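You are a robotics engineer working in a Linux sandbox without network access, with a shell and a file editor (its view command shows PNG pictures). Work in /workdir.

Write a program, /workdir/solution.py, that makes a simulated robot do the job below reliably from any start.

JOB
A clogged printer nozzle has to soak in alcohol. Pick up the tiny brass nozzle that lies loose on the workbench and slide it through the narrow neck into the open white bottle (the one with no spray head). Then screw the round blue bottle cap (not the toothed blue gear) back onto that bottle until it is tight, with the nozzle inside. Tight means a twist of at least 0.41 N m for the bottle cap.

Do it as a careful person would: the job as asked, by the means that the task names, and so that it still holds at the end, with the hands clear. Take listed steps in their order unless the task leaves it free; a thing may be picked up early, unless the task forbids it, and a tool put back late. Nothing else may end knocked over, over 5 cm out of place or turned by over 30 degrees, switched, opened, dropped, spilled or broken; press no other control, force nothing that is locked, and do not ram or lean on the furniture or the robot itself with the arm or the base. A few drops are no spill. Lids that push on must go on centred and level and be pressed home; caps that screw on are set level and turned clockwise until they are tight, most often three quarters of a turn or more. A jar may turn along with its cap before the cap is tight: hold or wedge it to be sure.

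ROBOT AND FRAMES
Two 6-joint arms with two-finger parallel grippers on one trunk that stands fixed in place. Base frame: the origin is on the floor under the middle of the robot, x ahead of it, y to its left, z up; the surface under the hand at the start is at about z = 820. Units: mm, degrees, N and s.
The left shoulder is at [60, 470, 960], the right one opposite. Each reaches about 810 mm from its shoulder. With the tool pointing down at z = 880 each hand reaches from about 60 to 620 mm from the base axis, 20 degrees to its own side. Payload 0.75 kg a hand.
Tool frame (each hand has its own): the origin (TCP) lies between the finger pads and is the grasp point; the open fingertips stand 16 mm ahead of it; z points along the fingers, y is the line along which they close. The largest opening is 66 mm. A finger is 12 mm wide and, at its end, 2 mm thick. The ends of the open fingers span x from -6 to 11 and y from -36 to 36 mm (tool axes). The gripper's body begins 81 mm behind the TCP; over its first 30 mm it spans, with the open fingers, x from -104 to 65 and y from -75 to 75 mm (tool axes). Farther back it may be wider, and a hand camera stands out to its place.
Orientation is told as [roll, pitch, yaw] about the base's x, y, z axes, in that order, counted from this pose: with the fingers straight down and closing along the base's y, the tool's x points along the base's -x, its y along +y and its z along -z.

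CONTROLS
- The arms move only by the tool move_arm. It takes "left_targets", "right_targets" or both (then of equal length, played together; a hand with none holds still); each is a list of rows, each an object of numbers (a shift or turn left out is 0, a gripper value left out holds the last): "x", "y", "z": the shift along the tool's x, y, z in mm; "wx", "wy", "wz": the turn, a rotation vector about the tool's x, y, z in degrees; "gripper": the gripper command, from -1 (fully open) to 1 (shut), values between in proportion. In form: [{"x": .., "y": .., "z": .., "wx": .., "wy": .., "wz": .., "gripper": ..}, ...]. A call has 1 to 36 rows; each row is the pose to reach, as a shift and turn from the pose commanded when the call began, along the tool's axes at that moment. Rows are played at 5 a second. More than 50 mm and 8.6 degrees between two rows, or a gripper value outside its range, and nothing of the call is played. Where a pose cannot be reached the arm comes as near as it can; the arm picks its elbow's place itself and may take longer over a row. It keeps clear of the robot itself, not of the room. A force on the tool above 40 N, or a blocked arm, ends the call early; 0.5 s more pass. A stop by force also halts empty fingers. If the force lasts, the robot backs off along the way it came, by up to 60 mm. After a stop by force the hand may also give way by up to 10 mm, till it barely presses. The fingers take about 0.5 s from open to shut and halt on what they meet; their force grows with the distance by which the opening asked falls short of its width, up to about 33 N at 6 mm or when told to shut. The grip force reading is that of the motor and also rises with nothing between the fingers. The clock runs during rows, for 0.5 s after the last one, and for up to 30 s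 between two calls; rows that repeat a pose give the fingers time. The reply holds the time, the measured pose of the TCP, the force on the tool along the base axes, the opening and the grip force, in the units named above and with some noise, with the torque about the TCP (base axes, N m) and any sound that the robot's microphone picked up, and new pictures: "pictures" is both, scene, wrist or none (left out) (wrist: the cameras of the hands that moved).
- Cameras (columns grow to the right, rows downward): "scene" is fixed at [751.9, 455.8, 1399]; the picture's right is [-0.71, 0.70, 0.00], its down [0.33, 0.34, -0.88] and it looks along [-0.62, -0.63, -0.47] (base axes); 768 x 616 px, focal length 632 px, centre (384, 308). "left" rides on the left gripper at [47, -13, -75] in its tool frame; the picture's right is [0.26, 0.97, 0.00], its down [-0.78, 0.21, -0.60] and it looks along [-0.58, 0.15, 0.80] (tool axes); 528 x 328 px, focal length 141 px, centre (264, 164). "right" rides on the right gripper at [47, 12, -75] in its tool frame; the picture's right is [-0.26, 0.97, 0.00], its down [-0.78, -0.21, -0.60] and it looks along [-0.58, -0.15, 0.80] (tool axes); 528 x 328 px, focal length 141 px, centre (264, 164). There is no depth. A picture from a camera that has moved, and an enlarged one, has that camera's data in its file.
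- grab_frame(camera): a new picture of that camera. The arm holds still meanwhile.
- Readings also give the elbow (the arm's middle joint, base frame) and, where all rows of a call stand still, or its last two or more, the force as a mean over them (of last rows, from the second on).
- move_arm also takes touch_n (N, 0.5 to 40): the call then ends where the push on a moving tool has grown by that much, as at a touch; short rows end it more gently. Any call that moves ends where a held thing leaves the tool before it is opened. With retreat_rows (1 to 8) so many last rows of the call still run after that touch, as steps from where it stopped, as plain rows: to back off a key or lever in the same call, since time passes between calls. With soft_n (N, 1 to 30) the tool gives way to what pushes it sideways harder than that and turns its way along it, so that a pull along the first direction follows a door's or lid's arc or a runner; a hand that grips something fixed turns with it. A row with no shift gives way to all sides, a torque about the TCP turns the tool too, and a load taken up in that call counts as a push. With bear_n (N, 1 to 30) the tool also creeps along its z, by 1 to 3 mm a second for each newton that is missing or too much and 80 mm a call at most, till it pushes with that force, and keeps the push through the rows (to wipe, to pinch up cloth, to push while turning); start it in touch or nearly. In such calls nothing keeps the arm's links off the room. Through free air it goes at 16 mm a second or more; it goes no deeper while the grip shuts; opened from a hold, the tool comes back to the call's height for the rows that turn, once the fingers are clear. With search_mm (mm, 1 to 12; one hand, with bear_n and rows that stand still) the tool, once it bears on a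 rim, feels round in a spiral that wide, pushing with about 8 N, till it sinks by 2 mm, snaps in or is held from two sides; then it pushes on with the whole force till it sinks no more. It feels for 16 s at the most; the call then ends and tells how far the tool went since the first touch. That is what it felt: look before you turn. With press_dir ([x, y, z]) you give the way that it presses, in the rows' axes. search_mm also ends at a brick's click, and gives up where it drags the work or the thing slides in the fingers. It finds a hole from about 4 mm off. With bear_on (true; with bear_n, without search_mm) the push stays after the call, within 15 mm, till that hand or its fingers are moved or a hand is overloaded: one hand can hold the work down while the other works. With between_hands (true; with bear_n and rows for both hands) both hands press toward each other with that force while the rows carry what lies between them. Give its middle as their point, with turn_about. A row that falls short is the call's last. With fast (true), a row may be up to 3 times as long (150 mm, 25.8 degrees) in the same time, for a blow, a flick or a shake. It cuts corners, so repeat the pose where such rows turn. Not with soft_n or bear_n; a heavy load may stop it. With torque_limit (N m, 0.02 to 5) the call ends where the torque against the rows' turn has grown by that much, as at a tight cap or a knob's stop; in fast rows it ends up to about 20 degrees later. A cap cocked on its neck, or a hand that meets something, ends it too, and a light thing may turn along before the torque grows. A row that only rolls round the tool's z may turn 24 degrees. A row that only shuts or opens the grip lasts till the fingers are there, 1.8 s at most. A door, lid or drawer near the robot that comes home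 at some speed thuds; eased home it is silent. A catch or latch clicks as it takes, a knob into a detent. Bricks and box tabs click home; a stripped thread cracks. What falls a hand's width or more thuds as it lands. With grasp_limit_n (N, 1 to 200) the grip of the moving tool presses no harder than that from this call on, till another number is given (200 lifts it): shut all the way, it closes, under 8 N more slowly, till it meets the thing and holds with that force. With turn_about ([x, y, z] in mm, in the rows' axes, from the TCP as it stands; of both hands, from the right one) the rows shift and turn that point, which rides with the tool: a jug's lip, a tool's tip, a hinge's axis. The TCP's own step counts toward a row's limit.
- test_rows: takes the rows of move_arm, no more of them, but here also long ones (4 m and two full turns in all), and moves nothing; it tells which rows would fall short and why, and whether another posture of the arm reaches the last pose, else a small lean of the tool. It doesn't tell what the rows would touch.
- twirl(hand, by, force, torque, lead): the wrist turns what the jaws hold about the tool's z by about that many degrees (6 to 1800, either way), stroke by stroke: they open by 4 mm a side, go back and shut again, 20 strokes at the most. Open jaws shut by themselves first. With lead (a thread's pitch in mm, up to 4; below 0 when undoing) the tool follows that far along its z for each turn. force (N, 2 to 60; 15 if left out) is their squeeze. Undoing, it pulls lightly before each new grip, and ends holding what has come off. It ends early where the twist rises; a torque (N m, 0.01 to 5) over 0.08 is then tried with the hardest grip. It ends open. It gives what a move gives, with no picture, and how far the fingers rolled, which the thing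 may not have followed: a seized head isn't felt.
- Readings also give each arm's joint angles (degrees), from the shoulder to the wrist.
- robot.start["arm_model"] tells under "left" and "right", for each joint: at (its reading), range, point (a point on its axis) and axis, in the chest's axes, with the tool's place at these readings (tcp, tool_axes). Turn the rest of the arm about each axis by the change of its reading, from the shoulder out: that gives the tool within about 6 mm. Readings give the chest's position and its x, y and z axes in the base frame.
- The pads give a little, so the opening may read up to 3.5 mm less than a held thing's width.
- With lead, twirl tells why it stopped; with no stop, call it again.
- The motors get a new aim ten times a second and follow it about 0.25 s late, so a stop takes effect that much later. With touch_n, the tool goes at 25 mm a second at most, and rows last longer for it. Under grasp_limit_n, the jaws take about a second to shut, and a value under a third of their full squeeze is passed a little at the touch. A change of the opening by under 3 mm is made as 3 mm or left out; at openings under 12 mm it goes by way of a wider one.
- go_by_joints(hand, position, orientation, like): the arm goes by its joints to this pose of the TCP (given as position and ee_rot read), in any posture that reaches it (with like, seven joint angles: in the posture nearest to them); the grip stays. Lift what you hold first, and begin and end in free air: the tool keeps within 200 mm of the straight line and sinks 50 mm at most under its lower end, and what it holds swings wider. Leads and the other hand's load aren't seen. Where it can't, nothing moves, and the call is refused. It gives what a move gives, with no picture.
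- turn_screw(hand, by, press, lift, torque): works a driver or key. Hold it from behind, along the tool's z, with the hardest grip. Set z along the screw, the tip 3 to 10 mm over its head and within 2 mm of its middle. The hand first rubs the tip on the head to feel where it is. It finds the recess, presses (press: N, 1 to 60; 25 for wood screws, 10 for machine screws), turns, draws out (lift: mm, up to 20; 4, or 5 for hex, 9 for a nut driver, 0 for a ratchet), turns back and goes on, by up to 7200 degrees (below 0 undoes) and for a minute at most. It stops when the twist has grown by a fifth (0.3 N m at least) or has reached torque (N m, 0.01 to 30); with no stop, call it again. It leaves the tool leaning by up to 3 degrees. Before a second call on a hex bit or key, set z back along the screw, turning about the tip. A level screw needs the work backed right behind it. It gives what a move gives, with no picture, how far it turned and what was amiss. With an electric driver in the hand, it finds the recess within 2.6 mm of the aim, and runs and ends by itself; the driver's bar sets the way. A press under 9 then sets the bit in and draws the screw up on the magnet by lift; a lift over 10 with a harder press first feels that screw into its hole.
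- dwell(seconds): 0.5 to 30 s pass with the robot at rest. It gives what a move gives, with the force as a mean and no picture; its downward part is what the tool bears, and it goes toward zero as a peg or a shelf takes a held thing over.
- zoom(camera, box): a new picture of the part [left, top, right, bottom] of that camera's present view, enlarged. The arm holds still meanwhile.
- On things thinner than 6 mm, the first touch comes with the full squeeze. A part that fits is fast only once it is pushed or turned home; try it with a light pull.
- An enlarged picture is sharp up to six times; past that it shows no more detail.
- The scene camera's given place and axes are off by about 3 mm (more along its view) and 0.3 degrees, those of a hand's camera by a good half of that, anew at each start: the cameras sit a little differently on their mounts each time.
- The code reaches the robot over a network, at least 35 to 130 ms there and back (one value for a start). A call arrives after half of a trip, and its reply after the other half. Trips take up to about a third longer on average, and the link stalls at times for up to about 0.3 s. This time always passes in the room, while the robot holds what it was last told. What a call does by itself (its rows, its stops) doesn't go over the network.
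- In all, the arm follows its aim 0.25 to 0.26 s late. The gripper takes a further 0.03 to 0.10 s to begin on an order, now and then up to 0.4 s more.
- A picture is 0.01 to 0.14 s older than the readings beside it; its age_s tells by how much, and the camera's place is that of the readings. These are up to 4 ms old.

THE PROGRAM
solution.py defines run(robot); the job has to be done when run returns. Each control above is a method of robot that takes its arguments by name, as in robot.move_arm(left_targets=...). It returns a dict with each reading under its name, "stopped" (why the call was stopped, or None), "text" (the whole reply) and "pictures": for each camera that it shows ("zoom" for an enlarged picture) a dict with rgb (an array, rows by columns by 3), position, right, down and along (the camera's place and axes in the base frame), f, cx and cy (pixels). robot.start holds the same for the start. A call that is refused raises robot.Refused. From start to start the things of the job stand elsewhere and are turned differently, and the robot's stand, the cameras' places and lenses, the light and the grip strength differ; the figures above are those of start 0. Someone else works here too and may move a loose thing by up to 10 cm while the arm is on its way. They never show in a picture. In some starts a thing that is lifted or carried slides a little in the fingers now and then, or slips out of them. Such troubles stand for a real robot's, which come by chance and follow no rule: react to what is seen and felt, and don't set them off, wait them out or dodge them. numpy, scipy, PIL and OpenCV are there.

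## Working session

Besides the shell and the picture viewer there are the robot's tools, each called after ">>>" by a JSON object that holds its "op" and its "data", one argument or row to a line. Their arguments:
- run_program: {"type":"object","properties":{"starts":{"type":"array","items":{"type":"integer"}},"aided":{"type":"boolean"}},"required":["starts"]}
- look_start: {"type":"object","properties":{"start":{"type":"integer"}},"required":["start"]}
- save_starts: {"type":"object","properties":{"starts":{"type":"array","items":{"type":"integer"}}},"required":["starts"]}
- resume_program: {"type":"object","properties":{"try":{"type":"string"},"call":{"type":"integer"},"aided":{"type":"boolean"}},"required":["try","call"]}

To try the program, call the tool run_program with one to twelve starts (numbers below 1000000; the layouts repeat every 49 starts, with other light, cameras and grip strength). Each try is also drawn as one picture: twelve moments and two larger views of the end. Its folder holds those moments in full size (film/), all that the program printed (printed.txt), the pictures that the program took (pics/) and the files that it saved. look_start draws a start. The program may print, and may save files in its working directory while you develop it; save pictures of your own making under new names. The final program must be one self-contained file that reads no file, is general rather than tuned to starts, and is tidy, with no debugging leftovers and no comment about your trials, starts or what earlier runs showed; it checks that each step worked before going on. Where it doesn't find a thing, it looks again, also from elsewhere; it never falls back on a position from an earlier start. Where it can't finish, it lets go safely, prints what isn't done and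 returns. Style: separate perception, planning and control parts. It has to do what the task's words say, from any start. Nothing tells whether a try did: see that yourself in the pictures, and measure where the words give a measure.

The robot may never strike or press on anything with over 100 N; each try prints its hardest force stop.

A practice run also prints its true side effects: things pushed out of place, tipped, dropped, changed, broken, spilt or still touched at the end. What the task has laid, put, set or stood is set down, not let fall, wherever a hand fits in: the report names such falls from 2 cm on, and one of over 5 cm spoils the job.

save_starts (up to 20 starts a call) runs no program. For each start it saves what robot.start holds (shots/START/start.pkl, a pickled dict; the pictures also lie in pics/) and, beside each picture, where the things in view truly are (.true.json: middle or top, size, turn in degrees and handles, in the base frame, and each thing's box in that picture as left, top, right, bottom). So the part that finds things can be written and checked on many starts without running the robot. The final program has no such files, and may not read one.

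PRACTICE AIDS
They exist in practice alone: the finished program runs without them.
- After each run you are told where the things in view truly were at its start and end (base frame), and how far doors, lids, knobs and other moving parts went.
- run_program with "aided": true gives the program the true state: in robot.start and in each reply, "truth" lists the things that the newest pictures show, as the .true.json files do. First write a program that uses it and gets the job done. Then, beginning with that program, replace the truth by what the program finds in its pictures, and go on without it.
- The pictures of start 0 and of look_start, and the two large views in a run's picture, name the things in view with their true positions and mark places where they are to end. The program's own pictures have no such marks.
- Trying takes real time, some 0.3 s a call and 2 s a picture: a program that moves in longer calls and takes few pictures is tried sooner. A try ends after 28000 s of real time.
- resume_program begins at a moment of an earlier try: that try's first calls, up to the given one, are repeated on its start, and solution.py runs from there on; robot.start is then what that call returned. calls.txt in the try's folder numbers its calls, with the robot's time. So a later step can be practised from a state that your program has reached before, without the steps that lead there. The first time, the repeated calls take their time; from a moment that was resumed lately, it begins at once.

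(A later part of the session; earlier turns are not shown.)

>>> {"op": "run_program", "data": {
  "starts": [150,151,152,153,154,155,156,157,158,159,160,161]
}}

```text
start 150: the program ran to its end; ended at 336 s after 263 calls; force stops 0; side effects: none; picture: runs/039_start150/film.png
truly, at the start (base frame, mm): brass nozzle middle [363.0, 63.0, 830.0], turned 66.0 degrees; alcohol bottle middle [433.0, 96.0, 909.0], turned 101.0 degrees; lamp head middle [594.0, -660.0, 977.0], turned to -0.0 degrees (shut 0.0, open 60.0); test cube middle [430.0, 283.0, 830.0], turned -90.0 degrees; spray bottle trigger middle [643.0, 0.0, 1000.0], turned to -0.0 degrees (shut 0.0, open 20.0)
truly, at the end (base frame, mm): alcohol bottle middle [426.0, 91.0, 909.0], turned 99.0 degrees; test cube middle [430.0, 283.0, 830.0], turned -90.0 degrees; bottle cap middle [426.0, 91.0, 994.0], turned -172.0 degrees; caliper slider middle [589.0, 431.0, 830.0], slid to -0.0 (shut 0.0, open 130.0); filament curl middle [580.0, 510.0, 827.0], turned 150.0 degrees; lamp head middle [594.0, -660.0, 977.0], turned to -0.0 degrees (shut 0.0, open 60.0); printed panel middle [625.0, 325.0, 830.0], turned -97.0 degrees; digital caliper middle [654.0, 424.0, 823.0], turned 0.0 degrees; lamp plug middle [708.0, -425.0, 867.0], turned -90.0 degrees; sanding block middle [610.0, 195.0, 835.0], turned 22.0 degrees; printer plug middle [708.0, -310.0, 867.0], turned -90.0 degrees
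truly, parts that move: lamp head turns from 0 (shut) to 60 (open) degrees: -0 at the start, -0 to -0 on the way, -0 at the end; spray bottle trigger turns from 0 (shut) to 20 (open) degrees: -0 at the start, -0 to -0 on the way, -0 at the end; caliper slider slides from 0 (shut) to 130 (open) mm: -0 at the start, -0 to -0 on the way, -0 at the end
The nozzle is in the bottle, and the cap is on tight.

start 151: the program ran to its end; ended at 341 s after 261 calls; force stops 0; side effects: none; picture: runs/039_start151/film.png
truly, at the start (base frame, mm): brass nozzle middle [262.0, 100.0, 830.0], turned 170.0 degrees; alcohol bottle middle [383.0, 53.0, 909.0], turned -125.0 degrees; lamp head middle [544.0, -610.0, 977.0], turned to -0.0 degrees (shut 0.0, open 60.0); test cube middle [338.0, 220.0, 830.0], turned -90.0 degrees; spray bottle trigger middle [593.0, 50.0, 1000.0], turned to -0.0 degrees (shut 0.0, open 20.0); lamp neck middle [549.0, -730.0, 986.0], turned to -0.1 degrees (shut 0.0, open 50.0); sanding block middle [560.0, 245.0, 835.0], turned 22.0 degrees; alcohol spray bottle middle [600.0, 20.0, 932.0], turned -76.0 degrees
truly, at the end (base frame, mm): alcohol bottle middle [382.0, 54.0, 909.0], turned -122.0 degrees; test cube middle [338.0, 220.0, 830.0], turned -90.0 degrees; lamp head middle [544.0, -610.0, 977.0], turned to -0.0 degrees (shut 0.0, open 60.0); bottle cap middle [382.0, 54.0, 994.0], turned 165.0 degrees; caliper slider middle [539.0, 481.0, 830.0], slid to -0.0 (shut 0.0, open 130.0); printed panel middle [575.0, 375.0, 830.0], turned -97.0 degrees; sanding block middle [560.0, 245.0, 835.0], turned 22.0 degrees; lamp plug middle [658.0, -375.0, 867.0], turned -90.0 degrees; filament curl middle [530.0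, 560.0, 827.0], turned 150.0 degrees; digital caliper middle [604.0, 474.0, 823.0], turned 0.0 degrees; printer plug middle [658.0, -260.0, 867.0], turned -90.0 degrees; lamp neck middle [549.0, -730.0, 986.0], turned to -0.1 degrees (shut 0.0, open 50.0); spray bottle trigger middle [593.0, 50.0, 1000.0], turned to -0.0 degrees (shut 0.0, open 20.0)
truly, parts that move: lamp head turns from 0 (shut) to 60 (open) degrees: -0 at the start, -0 to -0 on the way, -0 at the end; spray bottle trigger turns from 0 (shut) to 20 (open) degrees: -0 at the start, -0 to -0 on the way, -0 at the end; lamp neck turns from 0 (shut) to 50 (open) degrees: -0.1 at the start, -0.1 to -0.1 on the way, -0.1 at the end; caliper slider slides from 0 (shut) to 130 (open) mm: -0 at the start, -0 to -0 on the way, -0 at the end
The nozzle is in the bottle, and the cap is on tight.

start 152: the program ran to its end; ended at 268 s after 205 calls; force stops 0; side effects: none; picture: runs/039_start152/film.png
truly, at the start (base frame, mm): brass nozzle middle [466.0, 373.0, 830.0], turned -59.0 degrees; alcohol bottle middle [391.0, 45.0, 909.0], turned 139.0 degrees; lamp head middle [544.0, -610.0, 977.0], turned to -0.0 degrees (shut 0.0, open 60.0); lamp neck middle [549.0, -730.0, 986.0], turned to -0.1 degrees (shut 0.0, open 50.0); spray bottle trigger middle [593.0, 50.0, 1000.0], turned to -0.0 degrees (shut 0.0, open 20.0); test cube middle [380.0, 360.0, 830.0], turned -90.0 degrees
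truly, at the end (base frame, mm): alcohol bottle middle [391.0, 45.0, 909.0], turned 139.0 degrees; test cube middle [380.0, 360.0, 830.0], turned -90.0 degrees; lamp head middle [544.0, -610.0, 977.0], turned to -0.0 degrees (shut 0.0, open 60.0); bottle cap middle [391.0, 45.0, 994.0], turned 178.0 degrees; caliper slider middle [539.0, 481.0, 830.0], slid to -0.0 (shut 0.0, open 130.0); printed panel middle [575.0, 375.0, 830.0], turned -97.0 degrees; sanding block middle [560.0, 245.0, 835.0], turned 22.0 degrees; filament curl middle [530.0, 560.0, 827.0], turned 150.0 degrees; digital caliper middle [604.0, 474.0, 823.0], turned 0.0 degrees; lamp plug middle [658.0, -375.0, 867.0], turned -90.0 degrees; printer plug middle [658.0, -260.0, 867.0], turned -90.0 degrees; lamp neck middle [549.0, -730.0, 986.0], turned to -0.1 degrees (shut 0.0, open 50.0); spray bottle trigger middle [593.0, 50.0, 1000.0], turned to -0.0 degrees (shut 0.0, open 20.0); filament curl middle [645.0, 300.0, 827.0], turned -90.0 degrees
truly, parts that move: lamp head turns from 0 (shut) to 60 (open) degrees: -0 at the start, -0 to -0 on the way, -0 at the end; lamp neck turns from 0 (shut) to 50 (open) degrees: -0.1 at the start, -0.1 to -0.1 on the way, -0.1 at the end; spray bottle trigger turns from 0 (shut) to 20 (open) degrees: -0 at the start, -0 to -0 on the way, -0 at the end; caliper slider slides from 0 (shut) to 130 (open) mm: -0 at the start, -0 to -0 on the way, -0 at the end
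The nozzle is in the bottle, and the cap is on tight.

start 153: the program ran to its end; ended at 268 s after 202 calls; force stops 0; side effects: none; picture: runs/039_start153/film.png
truly, at the start (base frame, mm): brass nozzle middle [384.0, 169.0, 830.0], turned 12.0 degrees; alcohol bottle middle [444.0, -29.0, 909.0], turned -34.0 degrees; bottle cap middle [360.0, -170.0, 828.0], turned -90.0 degrees; spray bottle trigger middle [593.0, 0.0, 1000.0], turned to -0.0 degrees (shut 0.0, open 20.0); filament curl middle [530.0, 510.0, 827.0], turned 150.0 degrees; caliper slider middle [539.0, 431.0, 830.0], slid to -0.0 (shut 0.0, open 130.0); test cube middle [380.0, 241.0, 830.0], turned -90.0 degrees; digital caliper middle [604.0, 423.0, 823.0], turned 0.0 degrees; printed panel middle [575.0, 325.0, 830.0], turned -97.0 degrees; alcohol spray bottle middle [600.0, -30.0, 932.0], turned -76.0 degrees
truly, at the end (base frame, mm): alcohol bottle middle [443.0, -31.0, 909.0], turned -34.0 degrees; test cube middle [380.0, 241.0, 830.0], turned -90.0 degrees; caliper slider middle [539.0, 431.0, 830.0], slid to -0.0 (shut 0.0, open 130.0); bottle cap middle [443.0, -31.0, 994.0], turned -156.0 degrees; filament curl middle [530.0, 510.0, 827.0], turned 150.0 degrees; printed panel middle [575.0, 325.0, 830.0], turned -97.0 degrees; digital caliper middle [604.0, 423.0, 823.0], turned 0.0 degrees; sanding block middle [560.0, 195.0, 835.0], turned 22.0 degrees
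truly, parts that move: spray bottle trigger turns from 0 (shut) to 20 (open) degrees: -0 at the start, -0 to -0 on the way, -0 at the end; caliper slider slides from 0 (shut) to 130 (open) mm: -0 at the start, -0 to -0 on the way, -0 at the end
The nozzle is in the bottle, and the cap is on tight.

start 154: the program ran to its end; ended at 329 s after 260 calls; force stops 0; side effects: none; picture: runs/039_start154/film.png
truly, at the start (base frame, mm): brass nozzle middle [334.0, 111.0, 830.0], turned 165.0 degrees; alcohol bottle middle [399.0, 69.0, 909.0], turned 164.0 degrees; lamp head middle [594.0, -610.0, 977.0], turned to -0.0 degrees (shut 0.0, open 60.0); test cube middle [430.0, 297.0, 830.0], turned -90.0 degrees; spray bottle trigger middle [643.0, 50.0, 1000.0], turned to -0.0 degrees (shut 0.0, open 20.0); lamp neck middle [599.0, -730.0, 986.0], turned to -0.1 degrees (shut 0.0, open 50.0)
truly, at the end (base frame, mm): alcohol bottle middle [396.0, 63.0, 909.0], turned 164.0 degrees; bottle cap middle [396.0, 63.0, 994.0], turned -173.0 degrees; lamp head middle [594.0, -610.0, 977.0], turned to -0.0 degrees (shut 0.0, open 60.0); lamp plug middle [708.0, -375.0, 867.0], turned -90.0 degrees
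truly, parts that move: lamp head turns from 0 (shut) to 60 (open) degrees: -0 at the start, -0 to -0 on the way, -0 at the end; spray bottle trigger turns from 0 (shut) to 20 (open) degrees: -0 at the start, -0 to -0 on the way, -0 at the end; lamp neck turns from 0 (shut) to 50 (open) degrees: -0.1 at the start, -0.1 to -0.1 on the way, -0.1 at the end
The nozzle is in the bottle, and the cap is on tight.

start 155: the program ran to its end; ended at 404 s after 314 calls; force stops 0; side effects: none; picture: runs/039_start155/film.png
truly, at the start (base frame, mm): brass nozzle middle [491.0, 161.0, 830.0], turned -16.0 degrees; alcohol bottle middle [455.0, 98.0, 909.0], turned 169.0 degrees; lamp head middle [544.0, -560.0, 977.0], turned to -0.0 degrees (shut 0.0, open 60.0); spray bottle trigger middle [593.0, 100.0, 1000.0], turned to -0.0 degrees (shut 0.0, open 20.0); lamp neck middle [549.0, -680.0, 986.0], turned to -0.1 degrees (shut 0.0, open 50.0); test cube middle [473.0, 270.0, 830.0], turned -90.0 degrees; alcohol spray bottle middle [600.0, 70.0, 932.0], turned -76.0 degrees; bottle cap middle [360.0, -70.0, 828.0], turned -90.0 degrees; sponge middle [585.0, 185.0, 836.0]; sanding block middle [560.0, 295.0, 835.0], turned 22.0 degrees
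truly, at the end (base frame, mm): alcohol bottle middle [454.0, 102.0, 909.0], turned 173.0 degrees; lamp head middle [544.0, -560.0, 977.0], turned to -0.0 degrees (shut 0.0, open 60.0); bottle cap middle [454.0, 102.0, 994.0], turned -26.0 degrees; test cube middle [473.0, 270.0, 830.0], turned -90.0 degrees; sanding block middle [560.0, 295.0, 835.0], turned 22.0 degrees; printed panel middle [575.0, 425.0, 830.0], turned -97.0 degrees; caliper slider middle [539.0, 531.0, 830.0], slid to -0.0 (shut 0.0, open 130.0); lamp neck middle [549.0, -680.0, 986.0], turned to -0.1 degrees (shut 0.0, open 50.0); spray bottle trigger middle [593.0, 100.0, 1000.0], turned to -0.0 degrees (shut 0.0, open 20.0); lamp plug middle [658.0, -325.0, 867.0], turned -90.0 degrees; digital caliper middle [604.0, 524.0, 823.0], turned 0.0 degrees; filament curl middle [530.0, 610.0, 827.0], turned 150.0 degrees; sponge middle [585.0, 185.0, 836.0]; printer plug middle [658.0, -210.0, 867.0], turned -90.0 degrees
truly, parts that move: lamp head turns from 0 (shut) to 60 (open) degrees: -0 at the start, -0 to -0 on the way, -0 at the end; spray bottle trigger turns from 0 (shut) to 20 (open) degrees: -0 at the start, -0 to -0 on the way, -0 at the end; lamp neck turns from 0 (shut) to 50 (open) degrees: -0.1 at the start, -0.1 to -0.1 on the way, -0.1 at the end; caliper slider slides from 0 (shut) to 130 (open) mm: -0 at the start, -0 to -0 on the way, -0 at the end
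The nozzle is in the bottle, and the cap is on tight.

start 156: the program ran to its end; ended at 245 s after 196 calls; force stops 0; side effects: none; picture: runs/039_start156/film.png
truly, at the start (base frame, mm): brass nozzle middle [371.0, 217.0, 830.0], turned -161.0 degrees; alcohol bottle middle [304.0, -16.0, 909.0], turned -143.0 degrees; lamp head middle [544.0, -710.0, 977.0], turned to -0.0 degrees (shut 0.0, open 60.0); test cube middle [380.0, 262.0, 830.0], turned -90.0 degrees; spray bottle trigger middle [593.0, -50.0, 1000.0], turned to -0.0 degrees (shut 0.0, open 20.0); bottle cap middle [360.0, -220.0, 828.0], turned -90.0 degrees
truly, at the end (base frame, mm): alcohol bottle middle [305.0, -18.0, 909.0], turned -145.0 degrees; test cube middle [380.0, 262.0, 830.0], turned -90.0 degrees; caliper slider middle [539.0, 381.0, 830.0], slid to -0.0 (shut 0.0, open 130.0); filament curl middle [530.0, 460.0, 827.0], turned 150.0 degrees; bottle cap middle [305.0, -18.0, 994.0], turned -178.0 degrees; printed panel middle [575.0, 275.0, 830.0], turned -97.0 degrees; digital caliper middle [604.0, 374.0, 823.0], turned 0.0 degrees; printer plug middle [658.0, -360.0, 867.0], turned -90.0 degrees; lamp plug middle [658.0, -475.0, 867.0], turned -90.0 degrees; lamp head middle [544.0, -710.0, 977.0], turned to -0.0 degrees (shut 0.0, open 60.0); dryer plug middle [658.0, -245.0, 867.0], turned -90.0 degrees; paint brush middle [600.0, 530.0, 828.0], turned -14.0 degrees; spray bottle trigger middle [593.0, -50.0, 1000.0], turned to -0.0 degrees (shut 0.0, open 20.0); sanding block middle [560.0, 145.0, 835.0], turned 22.0 degrees
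truly, parts that move: lamp head turns from 0 (shut) to 60 (open) degrees: -0 at the start, -0 to -0 on the way, -0 at the end; spray bottle trigger turns from 0 (shut) to 20 (open) degrees: -0 at the start, -0 to -0 on the way, -0 at the end; caliper slider slides from 0 (shut) to 130 (open) mm: -0 at the start, -0 to -0 on the way, -0 at the end
The nozzle is in the bottle, and the cap is on tight.

start 157: the program ran to its end; ended at 276 s after 212 calls; force stops 0; side effects: none; picture: runs/039_start157/film.png
truly, at the start (base frame, mm): brass nozzle middle [481.0, 119.0, 830.0], turned -92.0 degrees; alcohol bottle middle [516.0, -1.0, 909.0], turned 157.0 degrees; bottle cap middle [410.0, -70.0, 828.0], turned -90.0 degrees; test cube middle [517.0, 270.0, 830.0], turned -90.0 degrees; caliper slider middle [589.0, 531.0, 830.0], slid to -0.0 (shut 0.0, open 130.0)
truly, at the end (base frame, mm): alcohol bottle middle [518.0, -1.0, 909.0], turned 158.0 degrees; lamp head middle [594.0, -560.0, 977.0], turned to -0.0 degrees (shut 0.0, open 60.0); test cube middle [517.0, 270.0, 830.0], turned -90.0 degrees; sanding block middle [610.0, 295.0, 835.0], turned 22.0 degrees; printed panel middle [625.0, 425.0, 830.0], turned -97.0 degrees; lamp neck middle [599.0, -680.0, 986.0], turned to -0.1 degrees (shut 0.0, open 50.0); caliper slider middle [589.0, 531.0, 830.0], slid to -0.0 (shut 0.0, open 130.0); spray bottle trigger middle [643.0, 100.0, 1000.0], turned to -0.0 degrees (shut 0.0, open 20.0); bottle cap middle [518.0, -1.0, 994.0], turned 60.0 degrees; lamp plug middle [708.0, -325.0, 867.0], turned -90.0 degrees
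truly, parts that move: caliper slider slides from 0 (shut) to 130 (open) mm: -0 at the start, -0 to -0 on the way, -0 at the end; lamp head turns from 0 (shut) to 60 (open) degrees: -0 at the start, -0 to -0 on the way, -0 at the end; lamp neck turns from 0 (shut) to 50 (open) degrees: -0.1 at the start, -0.1 to -0.1 on the way, -0.1 at the end; spray bottle trigger turns from 0 (shut) to 20 (open) degrees: -0 at the start, -0 to -0 on the way, -0 at the end
The nozzle is in the bottle, and the cap is on tight.

start 158: the program ran to its end; ended at 361 s after 284 calls; force stops 0; side effects: none; picture: runs/039_start158/film.png
truly, at the start (base frame, mm): brass nozzle middle [352.0, 106.0, 830.0], turned 164.0 degrees; alcohol bottle middle [411.0, 22.0, 909.0], turned -167.0 degrees; lamp head middle [544.0, -560.0, 977.0], turned to -0.0 degrees (shut 0.0, open 60.0); spray bottle trigger middle [593.0, 100.0, 1000.0], turned to -0.0 degrees (shut 0.0, open 20.0); lamp neck middle [549.0, -680.0, 986.0], turned to -0.1 degrees (shut 0.0, open 50.0); test cube middle [428.0, 270.0, 830.0], turned -90.0 degrees; alcohol spray bottle middle [600.0, 70.0, 932.0], turned -76.0 degrees; bottle cap middle [360.0, -70.0, 828.0], turned -90.0 degrees; sanding block middle [560.0, 295.0, 835.0], turned 22.0 degrees; sponge middle [585.0, 185.0, 836.0]
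truly, at the end (base frame, mm): alcohol bottle middle [410.0, 22.0, 909.0], turned -165.0 degrees; test cube middle [428.0, 270.0, 830.0], turned -90.0 degrees; sanding block middle [560.0, 295.0, 835.0], turned 22.0 degrees; printed panel middle [575.0, 425.0, 830.0], turned -97.0 degrees; caliper slider middle [539.0, 531.0, 830.0], slid to -0.0 (shut 0.0, open 130.0); bottle cap middle [410.0, 22.0, 994.0], turned 141.0 degrees; spray bottle trigger middle [593.0, 100.0, 1000.0], turned to -0.0 degrees (shut 0.0, open 20.0); digital caliper middle [604.0, 524.0, 823.0], turned 0.0 degrees; filament curl middle [530.0, 610.0, 827.0], turned 150.0 degrees; sponge middle [585.0, 185.0, 836.0]; filament curl middle [645.0, 350.0, 827.0], turned -90.0 degrees
truly, parts that move: lamp head turns from 0 (shut) to 60 (open) degrees: -0 at the start, -0 to -0 on the way, -0 at the end; spray bottle trigger turns from 0 (shut) to 20 (open) degrees: -0 at the start, -0 to -0 on the way, -0 at the end; lamp neck turns from 0 (shut) to 50 (open) degrees: -0.1 at the start, -0.1 to -0.1 on the way, -0.1 at the end; caliper slider slides from 0 (shut) to 130 (open) mm: -0 at the start, -0 to -0 on the way, -0 at the end
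The nozzle is in the bottle, and the cap is on tight.

start 159: the program ran to its end; ended at 394 s after 284 calls; force stops 0; side effects: none; picture: runs/039_start159/film.png
truly, at the start (base frame, mm): brass nozzle middle [339.0, 130.0, 830.0], turned -121.0 degrees; alcohol bottle middle [474.0, -49.0, 909.0], turned -106.0 degrees; bottle cap middle [360.0, -70.0, 828.0], turned -90.0 degrees; spray bottle trigger middle [593.0, 100.0, 1000.0], turned to -0.0 degrees (shut 0.0, open 20.0); test cube middle [465.0, 270.0, 830.0], turned -90.0 degrees; alcohol spray bottle middle [600.0, 70.0, 932.0], turned -76.0 degrees
truly, at the end (base frame, mm): alcohol bottle middle [480.0, -45.0, 909.0], turned -98.0 degrees; lamp head middle [544.0, -560.0, 977.0], turned to -0.0 degrees (shut 0.0, open 60.0); bottle cap middle [480.0, -45.0, 994.0], turned -7.0 degrees; caliper slider middle [539.0, 531.0, 830.0], slid to -0.0 (shut 0.0, open 130.0); lamp neck middle [549.0, -680.0, 986.0], turned to -0.1 degrees (shut 0.0, open 50.0); spray bottle trigger middle [593.0, 100.0, 1000.0], turned to -0.0 degrees (shut 0.0, open 20.0); lamp plug middle [658.0, -325.0, 867.0], turned -90.0 degrees; printer plug middle [658.0, -210.0, 867.0], turned -90.0 degrees
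truly, parts that move: spray bottle trigger turns from 0 (shut) to 20 (open) degrees: -0 at the start, -0 to -0 on the way, -0 at the end; lamp head turns from 0 (shut) to 60 (open) degrees: -0 at the start, -0 to -0 on the way, -0 at the end; caliper slider slides from 0 (shut) to 130 (open) mm: -0 at the start, -0 to -0 on the way, -0 at the end; lamp neck turns from 0 (shut) to 50 (open) degrees: -0.1 at the start, -0.1 to -0.1 on the way, -0.1 at the end
Setback: the bottle does not show between the fingers.
The nozzle is in the bottle, and the cap is on tight.

start 160: the program ran to its end; ended at 264 s after 212 calls; force stops 0; side effects: none; picture: runs/039_start160/film.png
truly, at the start (base frame, mm): brass nozzle middle [332.0, 293.0, 830.0], turned -42.0 degrees; alcohol bottle middle [364.0, 153.0, 909.0], turned -173.0 degrees; lamp head middle [544.0, -610.0, 977.0], turned to -0.0 degrees (shut 0.0, open 60.0); test cube middle [380.0, 363.0, 830.0], turned -90.0 degrees; spray bottle trigger middle [593.0, 50.0, 1000.0], turned to -0.0 degrees (shut 0.0, open 20.0); lamp neck middle [549.0, -730.0, 986.0], turned to -0.1 degrees (shut 0.0, open 50.0)
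truly, at the end (base frame, mm): alcohol bottle middle [367.0, 154.0, 909.0], turned -173.0 degrees; bottle cap middle [367.0, 154.0, 994.0], turned -168.0 degrees; test cube middle [380.0, 363.0, 830.0], turned -90.0 degrees; lamp head middle [544.0, -610.0, 977.0], turned to -0.0 degrees (shut 0.0, open 60.0); caliper slider middle [539.0, 481.0, 830.0], slid to -0.0 (shut 0.0, open 130.0); printed panel middle [575.0, 375.0, 830.0], turned -97.0 degrees; sanding block middle [560.0, 245.0, 835.0], turned 22.0 degrees; filament curl middle [530.0, 560.0, 827.0], turned 150.0 degrees; digital caliper middle [604.0, 474.0, 823.0], turned 0.0 degrees; lamp plug middle [658.0, -375.0, 867.0], turned -90.0 degrees; printer plug middle [658.0, -260.0, 867.0], turned -90.0 degrees; spray bottle trigger middle [593.0, 50.0, 1000.0], turned to -0.0 degrees (shut 0.0, open 20.0); filament curl middle [645.0, 300.0, 827.0], turned -90.0 degrees; lamp neck middle [549.0, -730.0, 986.0], turned to -0.1 degrees (shut 0.0, open 50.0)
truly, parts that move: lamp head turns from 0 (shut) to 60 (open) degrees: -0 at the start, -0 to -0 on the way, -0 at the end; spray bottle trigger turns from 0 (shut) to 20 (open) degrees: -0 at the start, -0 to -0 on the way, -0 at the end; lamp neck turns from 0 (shut) to 50 (open) degrees: -0.1 at the start, -0.1 to -0.1 on the way, -0.1 at the end; caliper slider slides from 0 (shut) to 130 (open) mm: -0 at the start, -0 to -0 on the way, -0 at the end
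The nozzle is in the bottle, and the cap is on tight.

start 161: the program ran to its end; ended at 310 s after 233 calls; force stops 0; side effects: none; picture: runs/039_start161/film.png
truly, at the start (base frame, mm): brass nozzle middle [399.0, 60.0, 830.0], turned -75.0 degrees; alcohol bottle middle [421.0, -64.0, 909.0], turned 124.0 degrees; bottle cap middle [360.0, -170.0, 828.0], turned -90.0 degrees; caliper slider middle [539.0, 431.0, 830.0], slid to -0.0 (shut 0.0, open 130.0); spray bottle trigger middle [593.0, 0.0, 1000.0], turned to -0.0 degrees (shut 0.0, open 20.0); digital caliper middle [604.0, 423.0, 823.0], turned 0.0 degrees; printed panel middle [575.0, 325.0, 830.0], turned -97.0 degrees
truly, at the end (base frame, mm): alcohol bottle middle [424.0, -64.0, 909.0], turned 121.0 degrees; bottle cap middle [424.0, -64.0, 994.0], turned 88.0 degrees; lamp head middle [544.0, -660.0, 977.0], turned to -0.0 degrees (shut 0.0, open 60.0); test cube middle [457.0, 170.0, 830.0], turned -90.0 degrees; lamp plug middle [658.0, -425.0, 867.0], turned -90.0 degrees; printer plug middle [658.0, -310.0, 867.0], turned -90.0 degrees; sanding block middle [560.0, 195.0, 835.0], turned 22.0 degrees; dryer plug middle [658.0, -195.0, 867.0], turned -90.0 degrees; paint brush middle [600.0, 580.0, 828.0], turned -14.0 degrees
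truly, parts that move: caliper slider slides from 0 (shut) to 130 (open) mm: -0 at the start, -0 to -0 on the way, -0 at the end; spray bottle trigger turns from 0 (shut) to 20 (open) degrees: -0 at the start, -0 to -0 on the way, -0 at the end; lamp head turns from 0 (shut) to 60 (open) degrees: -0 at the start, -0 to -0 on the way, -0 at the end
The nozzle is in the bottle, and the cap is on tight.
```

```bash
cd /workdir; ls; ls dev; cat runs/039_start159/log.txt | head -120
```

```text
dev
pics
runs
shots
solution.py
start0
__pycache__
an1.py
an2.py
an3.py
an4.py
build.sh
capcal.py
capstat.pkl
capstat.py
capview.py
dbg.py
e1.py
e2.py
e3.py
e4.py
ed.py
edge.py
ev.py
exp_fault.py
exp_peck.py
exp_seat.py
heldst.py
lg.sh
lib.py
low.py
m1.png
m2.png
mont.py
nz.py
nzstat.py
old_perception.py
plan_test.py
refit.py
refit2.py
seatst.py
sil_left.npy
sil_right.npy
sol.py
sol_prev.py
src
src_bak_026
src_bak_031
src_bak_034
src_bak_038
src_v1
st.py
strat.py
summ.py
summ2.py
t.py
t1.py
t2.py
t3.py
t4.py
t5.py
t6.py
t7.py
t8.py
t9.py
tail.py
tiltst.py
tp1.py
[  0.0 c0]  > put_nozzle_in
[  0.0 c0]    > find_bottle
[  0.0 c2]      = fit_bottle #0 scene Pose([471.8 -54.7 815.8] [-0.3 -0.2 57.3] q0.71) moved [-7.  -9.3 -4.2]
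[  0.0 c2]    > pick_up (., .)
[  0.0 c2]      > find_nozzle
[  0.0 c4]        = fit_nozzle #1 scene Pose([342.3 129.1 819.1] [ 1.8  1.5 57.3] q0.88) moved [-2.5 -1.7 -1. ]
[  0.0 c4]      = find_nozzle Pose([343.9 130.3 820. ] [ 0.   0.  57.3] q0.00)
[  0.0 c4]      = plan (1.66, R[z[ 12.6 -15.  -53.8] x[-34.5  41.3 -19.6]])
[  0.0 c4]      = plan (2.15, R[z[ 12.2  25.9 -49.6] x[-21.2 -44.9 -28.6]])
[  6.5 c5]        move r to [ 261.3 -121.6 1183.7] err [ 0.3 -0.9  2.2] rot 0.6 w 65.9 q [ 60.  17.  41.   0. 121.  60.]
[ 12.0 c8]        move r to [ 335.9 -380.3 1125. ] err [-0.9  1.5  0.3] rot 0.4 w 65.9 q [ 18. -15.  94.   0.  96.   0.]
[ 12.0 c8]      > approach Pose([343.9 130.3 820. ] [ 0.   0.  57.3] q0.00)
[ 12.0 c8]        = plan (1.66, R[z[ 12.6 -15.  -53.8] x[-34.5  41.3 -19.6]])
[ 13.6 c9]          grip l 32.0 -> 31.8 force 0.1
[ 16.6 c10]        > confirm_bottle
[ 16.6 c11]          = fit_bottle #2 scene Pose([471.8 -54.7 815.8] [-0.3 -0.2 57.3] q0.71) moved [-0.4 -0.3 -4.2]
[ 20.4 c12]          move l to [343.1 131.2 945.1] err [-1.  -0.7  1.4] rot 0.3 w 31.8 q [ 50.   7. 106.   0.  47.  -0.]
[ 20.4 c13]        = camera_offset #3 hand [1.4 0.6 1.2]
[ 20.4 c14]        = fit_nozzle #4 hand Pose([347.5 126.  814.4] [-2.6 -1.4 57.2] q0.74) moved [ 3.2 -4.5 -5.6]
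[ 20.4 c14]      = approach .
[ 20.4 c14]      > pick Pose([343.9 130.3 820. ] [ 0.   0.  57.3] q0.00)
[ 20.4 c15]        = fit_nozzle #5 hand Pose([348.8 124.9 810.8] [-3.7 -0.  57.2] q0.69) moved [ 4.4 -5.4 -9.3]
[ 23.3 c16]          move l to [347.  125.8 885.9] err [ 0.2  0.  -0.6] rot 0.5 w 31.8 q [ 50.  14. 109.   0.  37.   1.]
[ 23.3 c17]        = fit_nozzle #6 hand Pose([344.5 125.5 814.3] [-1.  -3.1 57.2] q0.72) moved [-3.9  0.2  3.5]
[ 25.5 c18]          move l to [343.4 125.5 861.4] err [ 0.6 -1.3  0.4] rot 0.1 w 31.8 q [ 51.  16. 111.  -0.  33.   1.]
[ 25.5 c19]        = fit_nozzle #7 hand Pose([342.7 124.8 816.9] [-1.  -2.4 57.2] q0.81) moved [-1.8 -0.5  2.6]
[ 27.8 c20]          move l to [341.7 125.1 850. ] err [ 0.2 -1.   0.9] rot 0.2 w 31.8 q [ 51.  17. 112.  -0.  31.   1.]
[ 27.8 c21]        = fit_nozzle #8 hand Pose([341.5 124.8 818.6] [-2.2 -1.6 57.2] q0.84) moved [-1.4  0.   1.7]
[ 29.8 c22]          move l to [340.1 125.2 843.7] err [ 0.3 -0.3 -0.2] rot 0.6 w 31.8 q [ 51.  18. 113.  -1.  29.   1.]
[ 29.8 c23]        = fit_nozzle #9 hand Pose([340.2 125.  819.7] [-3.2 -0.8 57.2] q0.84) moved [-1.5  0.3  1.1]
[ 33.0 c25]          move l to [338.5 125.7 844.8] err [1.5 0.3 0.3] rot 0.4 w 31.8 q [ 51.  18. 113.  -1.  29.   1.]
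[ 33.0 c26]        = fit_nozzle #10 hand Pose([340.1 125.1 820. ] [-3.7 -0.8 57.2] q0.86) moved [-0.1  0.2  0.3]
[ 36.0 c28]          move l to [338.3 125.8 845.1] err [ 0.3  1.2 -0.1] rot 0.3 w 31.8 q [ 51.  17. 113.  -1.  29.   2.]
[ 36.0 c29]        = fit_nozzle #11 hand Pose([340.  124.9 820.1] [-3.5 -0.7 57.2] q0.86) moved [-0.1 -0.2  0.1]
[ 39.1 c31]          move l to [338.2 125.6 845.2] err [ 1.8 -0.1  0.9] rot 0.6 w 31.8 q [ 51.  17. 113.  -1.  29.   1.]
[ 39.1 c32]        = fit_nozzle #12 hand Pose([340.5 124.8 819.3] [-2.8 -1.4 57.2] q0.83) moved [ 0.7 -0.2 -0.8]
[ 40.9 c33]          move l to [339.  125.3 844.4] err [-0.2 -0.6  0.3] rot 0.2 w 31.8 q [ 51.  18. 113.  -0.  29.   1.]
[ 40.9 c34]        = fit_nozzle #13 hand Pose([340.3 124.7 819.8] [-3.7 -0.8 57.2] q0.85) moved [-0.3  0.   0.5]
[ 42.8 c35]          grip l 0 -> 7.4 force 32.2
[ 44.6 c36]          move l to [338.8 124.4 869.6] err [-0.2  0.8 -0.9] rot 0.4 w 7.4 q [ 51.  15. 111.  -1.  34.   2.]
[ 44.6 c37]        = fit_held_nozzle #14 hand Pose([ 7.5  0.4 24. ] [-19.2   0.5 -54. ] q0.74)
[ 44.6 c37]    = pick_up .
[ 44.6 c37]    > slide_into_bottle
[ 48.0 c38]        move l to [ 338.6  125.2 1052.5] err [-0.4 -0.2 -0.3] rot 0.6 w 6.7 q [51.  3. 90. -1. 67.  1.]
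[ 50.4 c39]      > confirm_bottle
[ 50.4 c40]        = fit_bottle #15 scene Pose([471.8 -54.7 815.8] [-0.3 -0.2 57.3] q0.70) moved [-0.4 -0.3 -4.2]
[ 53.1 c41]        move l to [ 445.6  -22.9 1056.1] err [ 0.8 -1.  -0.5] rot 0.4 w 6.7 q [52. 24. 72. -0. 35.  1.]
[ 53.1 c42]      = fit_held_nozzle #16 hand Pose([ 8.7  0.2 25.2] [-16.9   0.4 -54.7] q0.70)
[ 53.1 c43]      = fit_bottle #17 hand Pose([495.3 -42.7 825.5] [-6.6 -3.5 56.8] q0.89) moved [4.5 2.  4. ]
[ 55.8 c44]        move l to [ 469.   -45.1 1046.1] err [ 0.1  1.3 -1. ] rot 0.2 w 6.7 q [51. 31. 62.  0. 37. -0.]
[ 55.8 c45]      = fit_bottle #18 hand Pose([497.6 -41.4 824.3] [-7.  -3.1 56.8] q0.91) moved [ 0.9  2.4 -1.3]
[ 58.9 c47]        move l to [ 469.9  -42.6 1031.9] err [ 0.4 -0.1 -0.2] rot 0.3 w 6.7 q [51. 31. 64.  1. 35. -2.]
[ 58.9 c48]      = fit_bottle #19 hand Pose([495.2 -42.2 824.2] [-6.7 -3.2 56.8] q0.89) moved [-1.5 -1.1 -0. ]
[ 62.2 c50]        move l to [ 468.3  -43.7 1018.9] err [-0.9 -1.  -0.3] rot 0.1 w 6.7 q [52. 31. 66.  1. 33. -1.]
[ 62.2 c51]      = fit_bottle #20 hand Pose([493.  -42.5 824.3] [-6.5 -3.5 56.8] q0.82) moved [-1.4 -1.2  0.1]
[ 62.2 c52]      = fit_held_nozzle #21 hand Pose([ 6.4  0.5 26. ] [ -8.8  -0.7 -56.6] q0.62)
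[ 64.7 c53]        grip l 20 -> 19.6 force 0.1
[ 66.5 c54]        move l to [ 466.7  -45.7 1048.3] err [ 0.2 -0.1 -6.6] rot 0.8 w 20.0 q [52. 31. 62.  0. 38. -1.]
[ 67.7 c55]      move l to [ 466.9  -45.8 1050.9] err [ 0.2 -0.4 -1.7] rot 0.1 w 20.0 q [52. 31. 60.  0. 39. -1.]
[ 73.2 c57]      move l to [ 335.9  380.5 1125. ] err [-0.1 -0.7 -0.3] rot 0.3 w 20.0 q [ 18. -15.  94.   0.  96.  -0.]
[ 73.2 c60]  > screw_cap_on
[ 73.2 c60]    > find_bottle
[ 73.2 c61]      = fit_bottle #22 scene Pose([471.7 -54.8 815.7] [-0.3 -0.3 57.3] q0.71) moved [-0.7 -0.6 -4.3]
[ 73.2 c61]    > pick_up (.)
[ 73.2 c61]      > find_cap
[ 73.2 c63]        = fit_cap #23 scene Pose([357.3 -76.4 814.6] [-0.8 -0.4 57.3] q0.97) moved [ -8.4 -10.9  -5.4]
[ 73.2 c63]      = find_cap Pose([364.1 -68.5 820. ] [ 0.   0.  57.3] q0.00)
[ 73.2 c63]      = plan (5.50, R[z[ 22.6  17.6 -49.6] x[-39.2 -30.5 -28.6]])
[ 73.2 c63]      > make_room Pose([364.1 -68.5 820. ] [ 0.   0.  57.3] q0.00)
[ 73.2 c66]        = plan_place_aside (7.19, [470.  45. 820.])
[ 73.2 c66]        > take
[ 77.9 c67]            grip l 66.0 -> 65.9 force 0.0
[ 81.0 c68]          > confirm_bottle
[ 81.0 c69]            = fit_bottle #24 scene Pose([471.7 -54.8 815.7] [-0.4 -0.3 57.3] q0.72) moved [-0.5 -0.4 -4.3]
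[ 86.8 c72]            move l to [ 438.   -12.9 1009.5] err [-1.9 -0.8 -5.8] rot 0.8 w 65.9 q [ 52.  24. 104.   0. -32.  -0.]
[ 86.8 c73]          = fit_bottle #25 hand Pose([492.1 -39.  828.1] [-7.8 -4.8 56.6] q0.90) moved [-2.2  2.1  6. ]
[ 89.1 c74]            move l to [ 481.1  -52.6 1016.4] err [-0.7 -0.1  0.7] rot 0.3 w 65.9 q [ 52.  33.  87.   6. -27. -15.]
[ 89.1 c75]          = fit_bottle #26 hand Pose([495.3 -35.  825.5] [-8.4 -4.8 56.5] q0.93) moved [ 1.4  4.  -2.9]
[ 90.7 c76]            move l to [483.1 -48.6 983.6] err [-0.3 -1.2  1.6] rot 0.3 w 65.9 q [ 52.  36.  89.   5. -32. -14.]
[ 90.7 c77]          = fit_bottle #27 hand Pose([489.3 -36.6 824.4] [-7.4 -5.6 56.6] q0.81) moved [-2.9 -4.1 -0.8]
[ 94.3 c79]            move l to [479.1 -51.8 962.5] err [-1.8 -1.7  1.5] rot 0.6 w 65.9 q [ 52.  38.  89.   5. -33. -13.]
[ 94.3 c80]          = fit_bottle #28 hand Pose([487.  -39.  825.5] [-7.6 -5.4 56.5] q0.87) moved [-2.9 -1.9  1. ]
[ 94.3 c80]          > grip
[ 97.2 c81]              move l to [476.4 -53.9 933.6] err [-1.2 -1.4  1.1] rot 0.7 w 65.9 q [ 53.  41.  89.   6. -37. -14.]
[ 98.6 c82]              grip l 0 -> 61.0 force 32.6
[ 98.6 c83]            = fit_bottle #29 hand Pose([484.2 -39.8 826.1] [-7.1 -5.2 56.6] q0.78) moved [-1.5 -0.2  0.8]
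[ 98.6 c83]        > carry [ -1.2 100.2   0. ]
[105.9 c87]            move l to [474.9 -55.7 948.9] err [-1.7 -1.  -1.9] rot 0.5 w 61.0 q [ 53.  40.  89.   6. -35. -15.]
[105.9 c88]          = fit_bottle #30 hand Pose([484.5 -41.9 838.5] [-8.2 -4.6 56.5] q0.85) moved [-1.2  0.9  0. ]
[105.9 c88]            slid False Pose([110.   -1.2   4.2] [-57.    0.8  -6. ] q0.85)
[108.0 c89]            move l to [475.1 -30.9 948.6] err [2.2 0.7 0.5] rot 0.6 w 61.0 q [ 51.  37.  94.   7. -36. -14.]
[108.0 c90]          = fit_bottle #31 hand Pose([486.1 -14.7 840.4] [-7.  -5.1 56.6] q0.85) moved [-0.  -0.1 -0. ]
[108.0 c90]            slid False Pose([110.1  -1.1   4.1] [-57.    0.8  -5.9] q0.85)
[110.6 c91]            move l to [475.2  -6.1 948.7] err [ 0.6 -0.  13.7] rot 1.5 w 57.4 q [ 50.  33. 100.   6. -39. -14.]
[110.6 c92]          = fit_bottle #32 hand None
[110.6 c93]          = fit_bottle #33 hand None
[110.6 c94]          = fit_bottle #34 hand None
[110.6 c95]          = fit_bottle #35 hand None
[110.6 c95]          !! carry the bottle does not show between the fingers
[110.6 c95]        !! make_room the bottle does not show between the fingers
[110.6 c95]      !! pick_up the bottle does not show between the fingers
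[110.6 c95]    !! screw_cap_on the bottle does not show between the fingers
[110.6 c95]  PRINT Setback: the bottle does not show between the fingers.
[110.6 c95]  > step_back
[110.6 c95]    > release
[110.6 c95]    > leave
[110.6 c95]      > set_down
[120.7 c96]          move l to [478.3  -7.4 930.7] err [ 3.4 -2.2 31.9] rot 3.9 w 57.4 q [ 50.  35.  98.   5. -42. -14.]
[123.3 c98]          grip l 66.0 -> 65.9 force 0.0
[123.3 c99]        = fit_bottle #36 hand Pose([485.6  -1.2 826.4] [-3.9 -2.5 57.1] q0.80) moved [-1.   4.4  1.8]
[125.5 c100]        grip l 66.0 -> 65.9 force 0.0
[128.3 c101]        move l to [ 480.8  -10.4 1015. ] err [ 0.7  0.2 -7.4] rot 1.3 w 65.9 q [ 50.  29.  97.   8. -34. -18.]
[130.0 c102]        move l to [ 439.7   32.8 1007.6] err [ 1.6  0.6 -3.1] rot 0.4 w 65.9 q [ 51.  21. 112.   7. -41. -17.]
[132.2 c103]        move l to [ 441.3   33.4 1104.7] err [-2.1  1.  -1.5] rot 0.6 w 65.9 q [ 51.  10. 106.  12. -23. -23.]
[137.8 c106]        move l to [ 335.9  380.5 1125. ] err [ 1.5 -0.9  0.4] rot 0.4 w 65.9 q [ 18. -15.  94.   0.  96.  -0.]
[137.8 c106]  > screw_cap_on
[137.8 c106]    > find_bottle
[137.8 c107]      = fit_bottle #37 scene Pose([473.1 -17.4 815.7] [-0.3 -0.3 57.3] q0.75) moved [-6.5 -6.6 -4.3]
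[137.8 c107]    > pick_up (.)
[137.8 c107]      > find_cap
```

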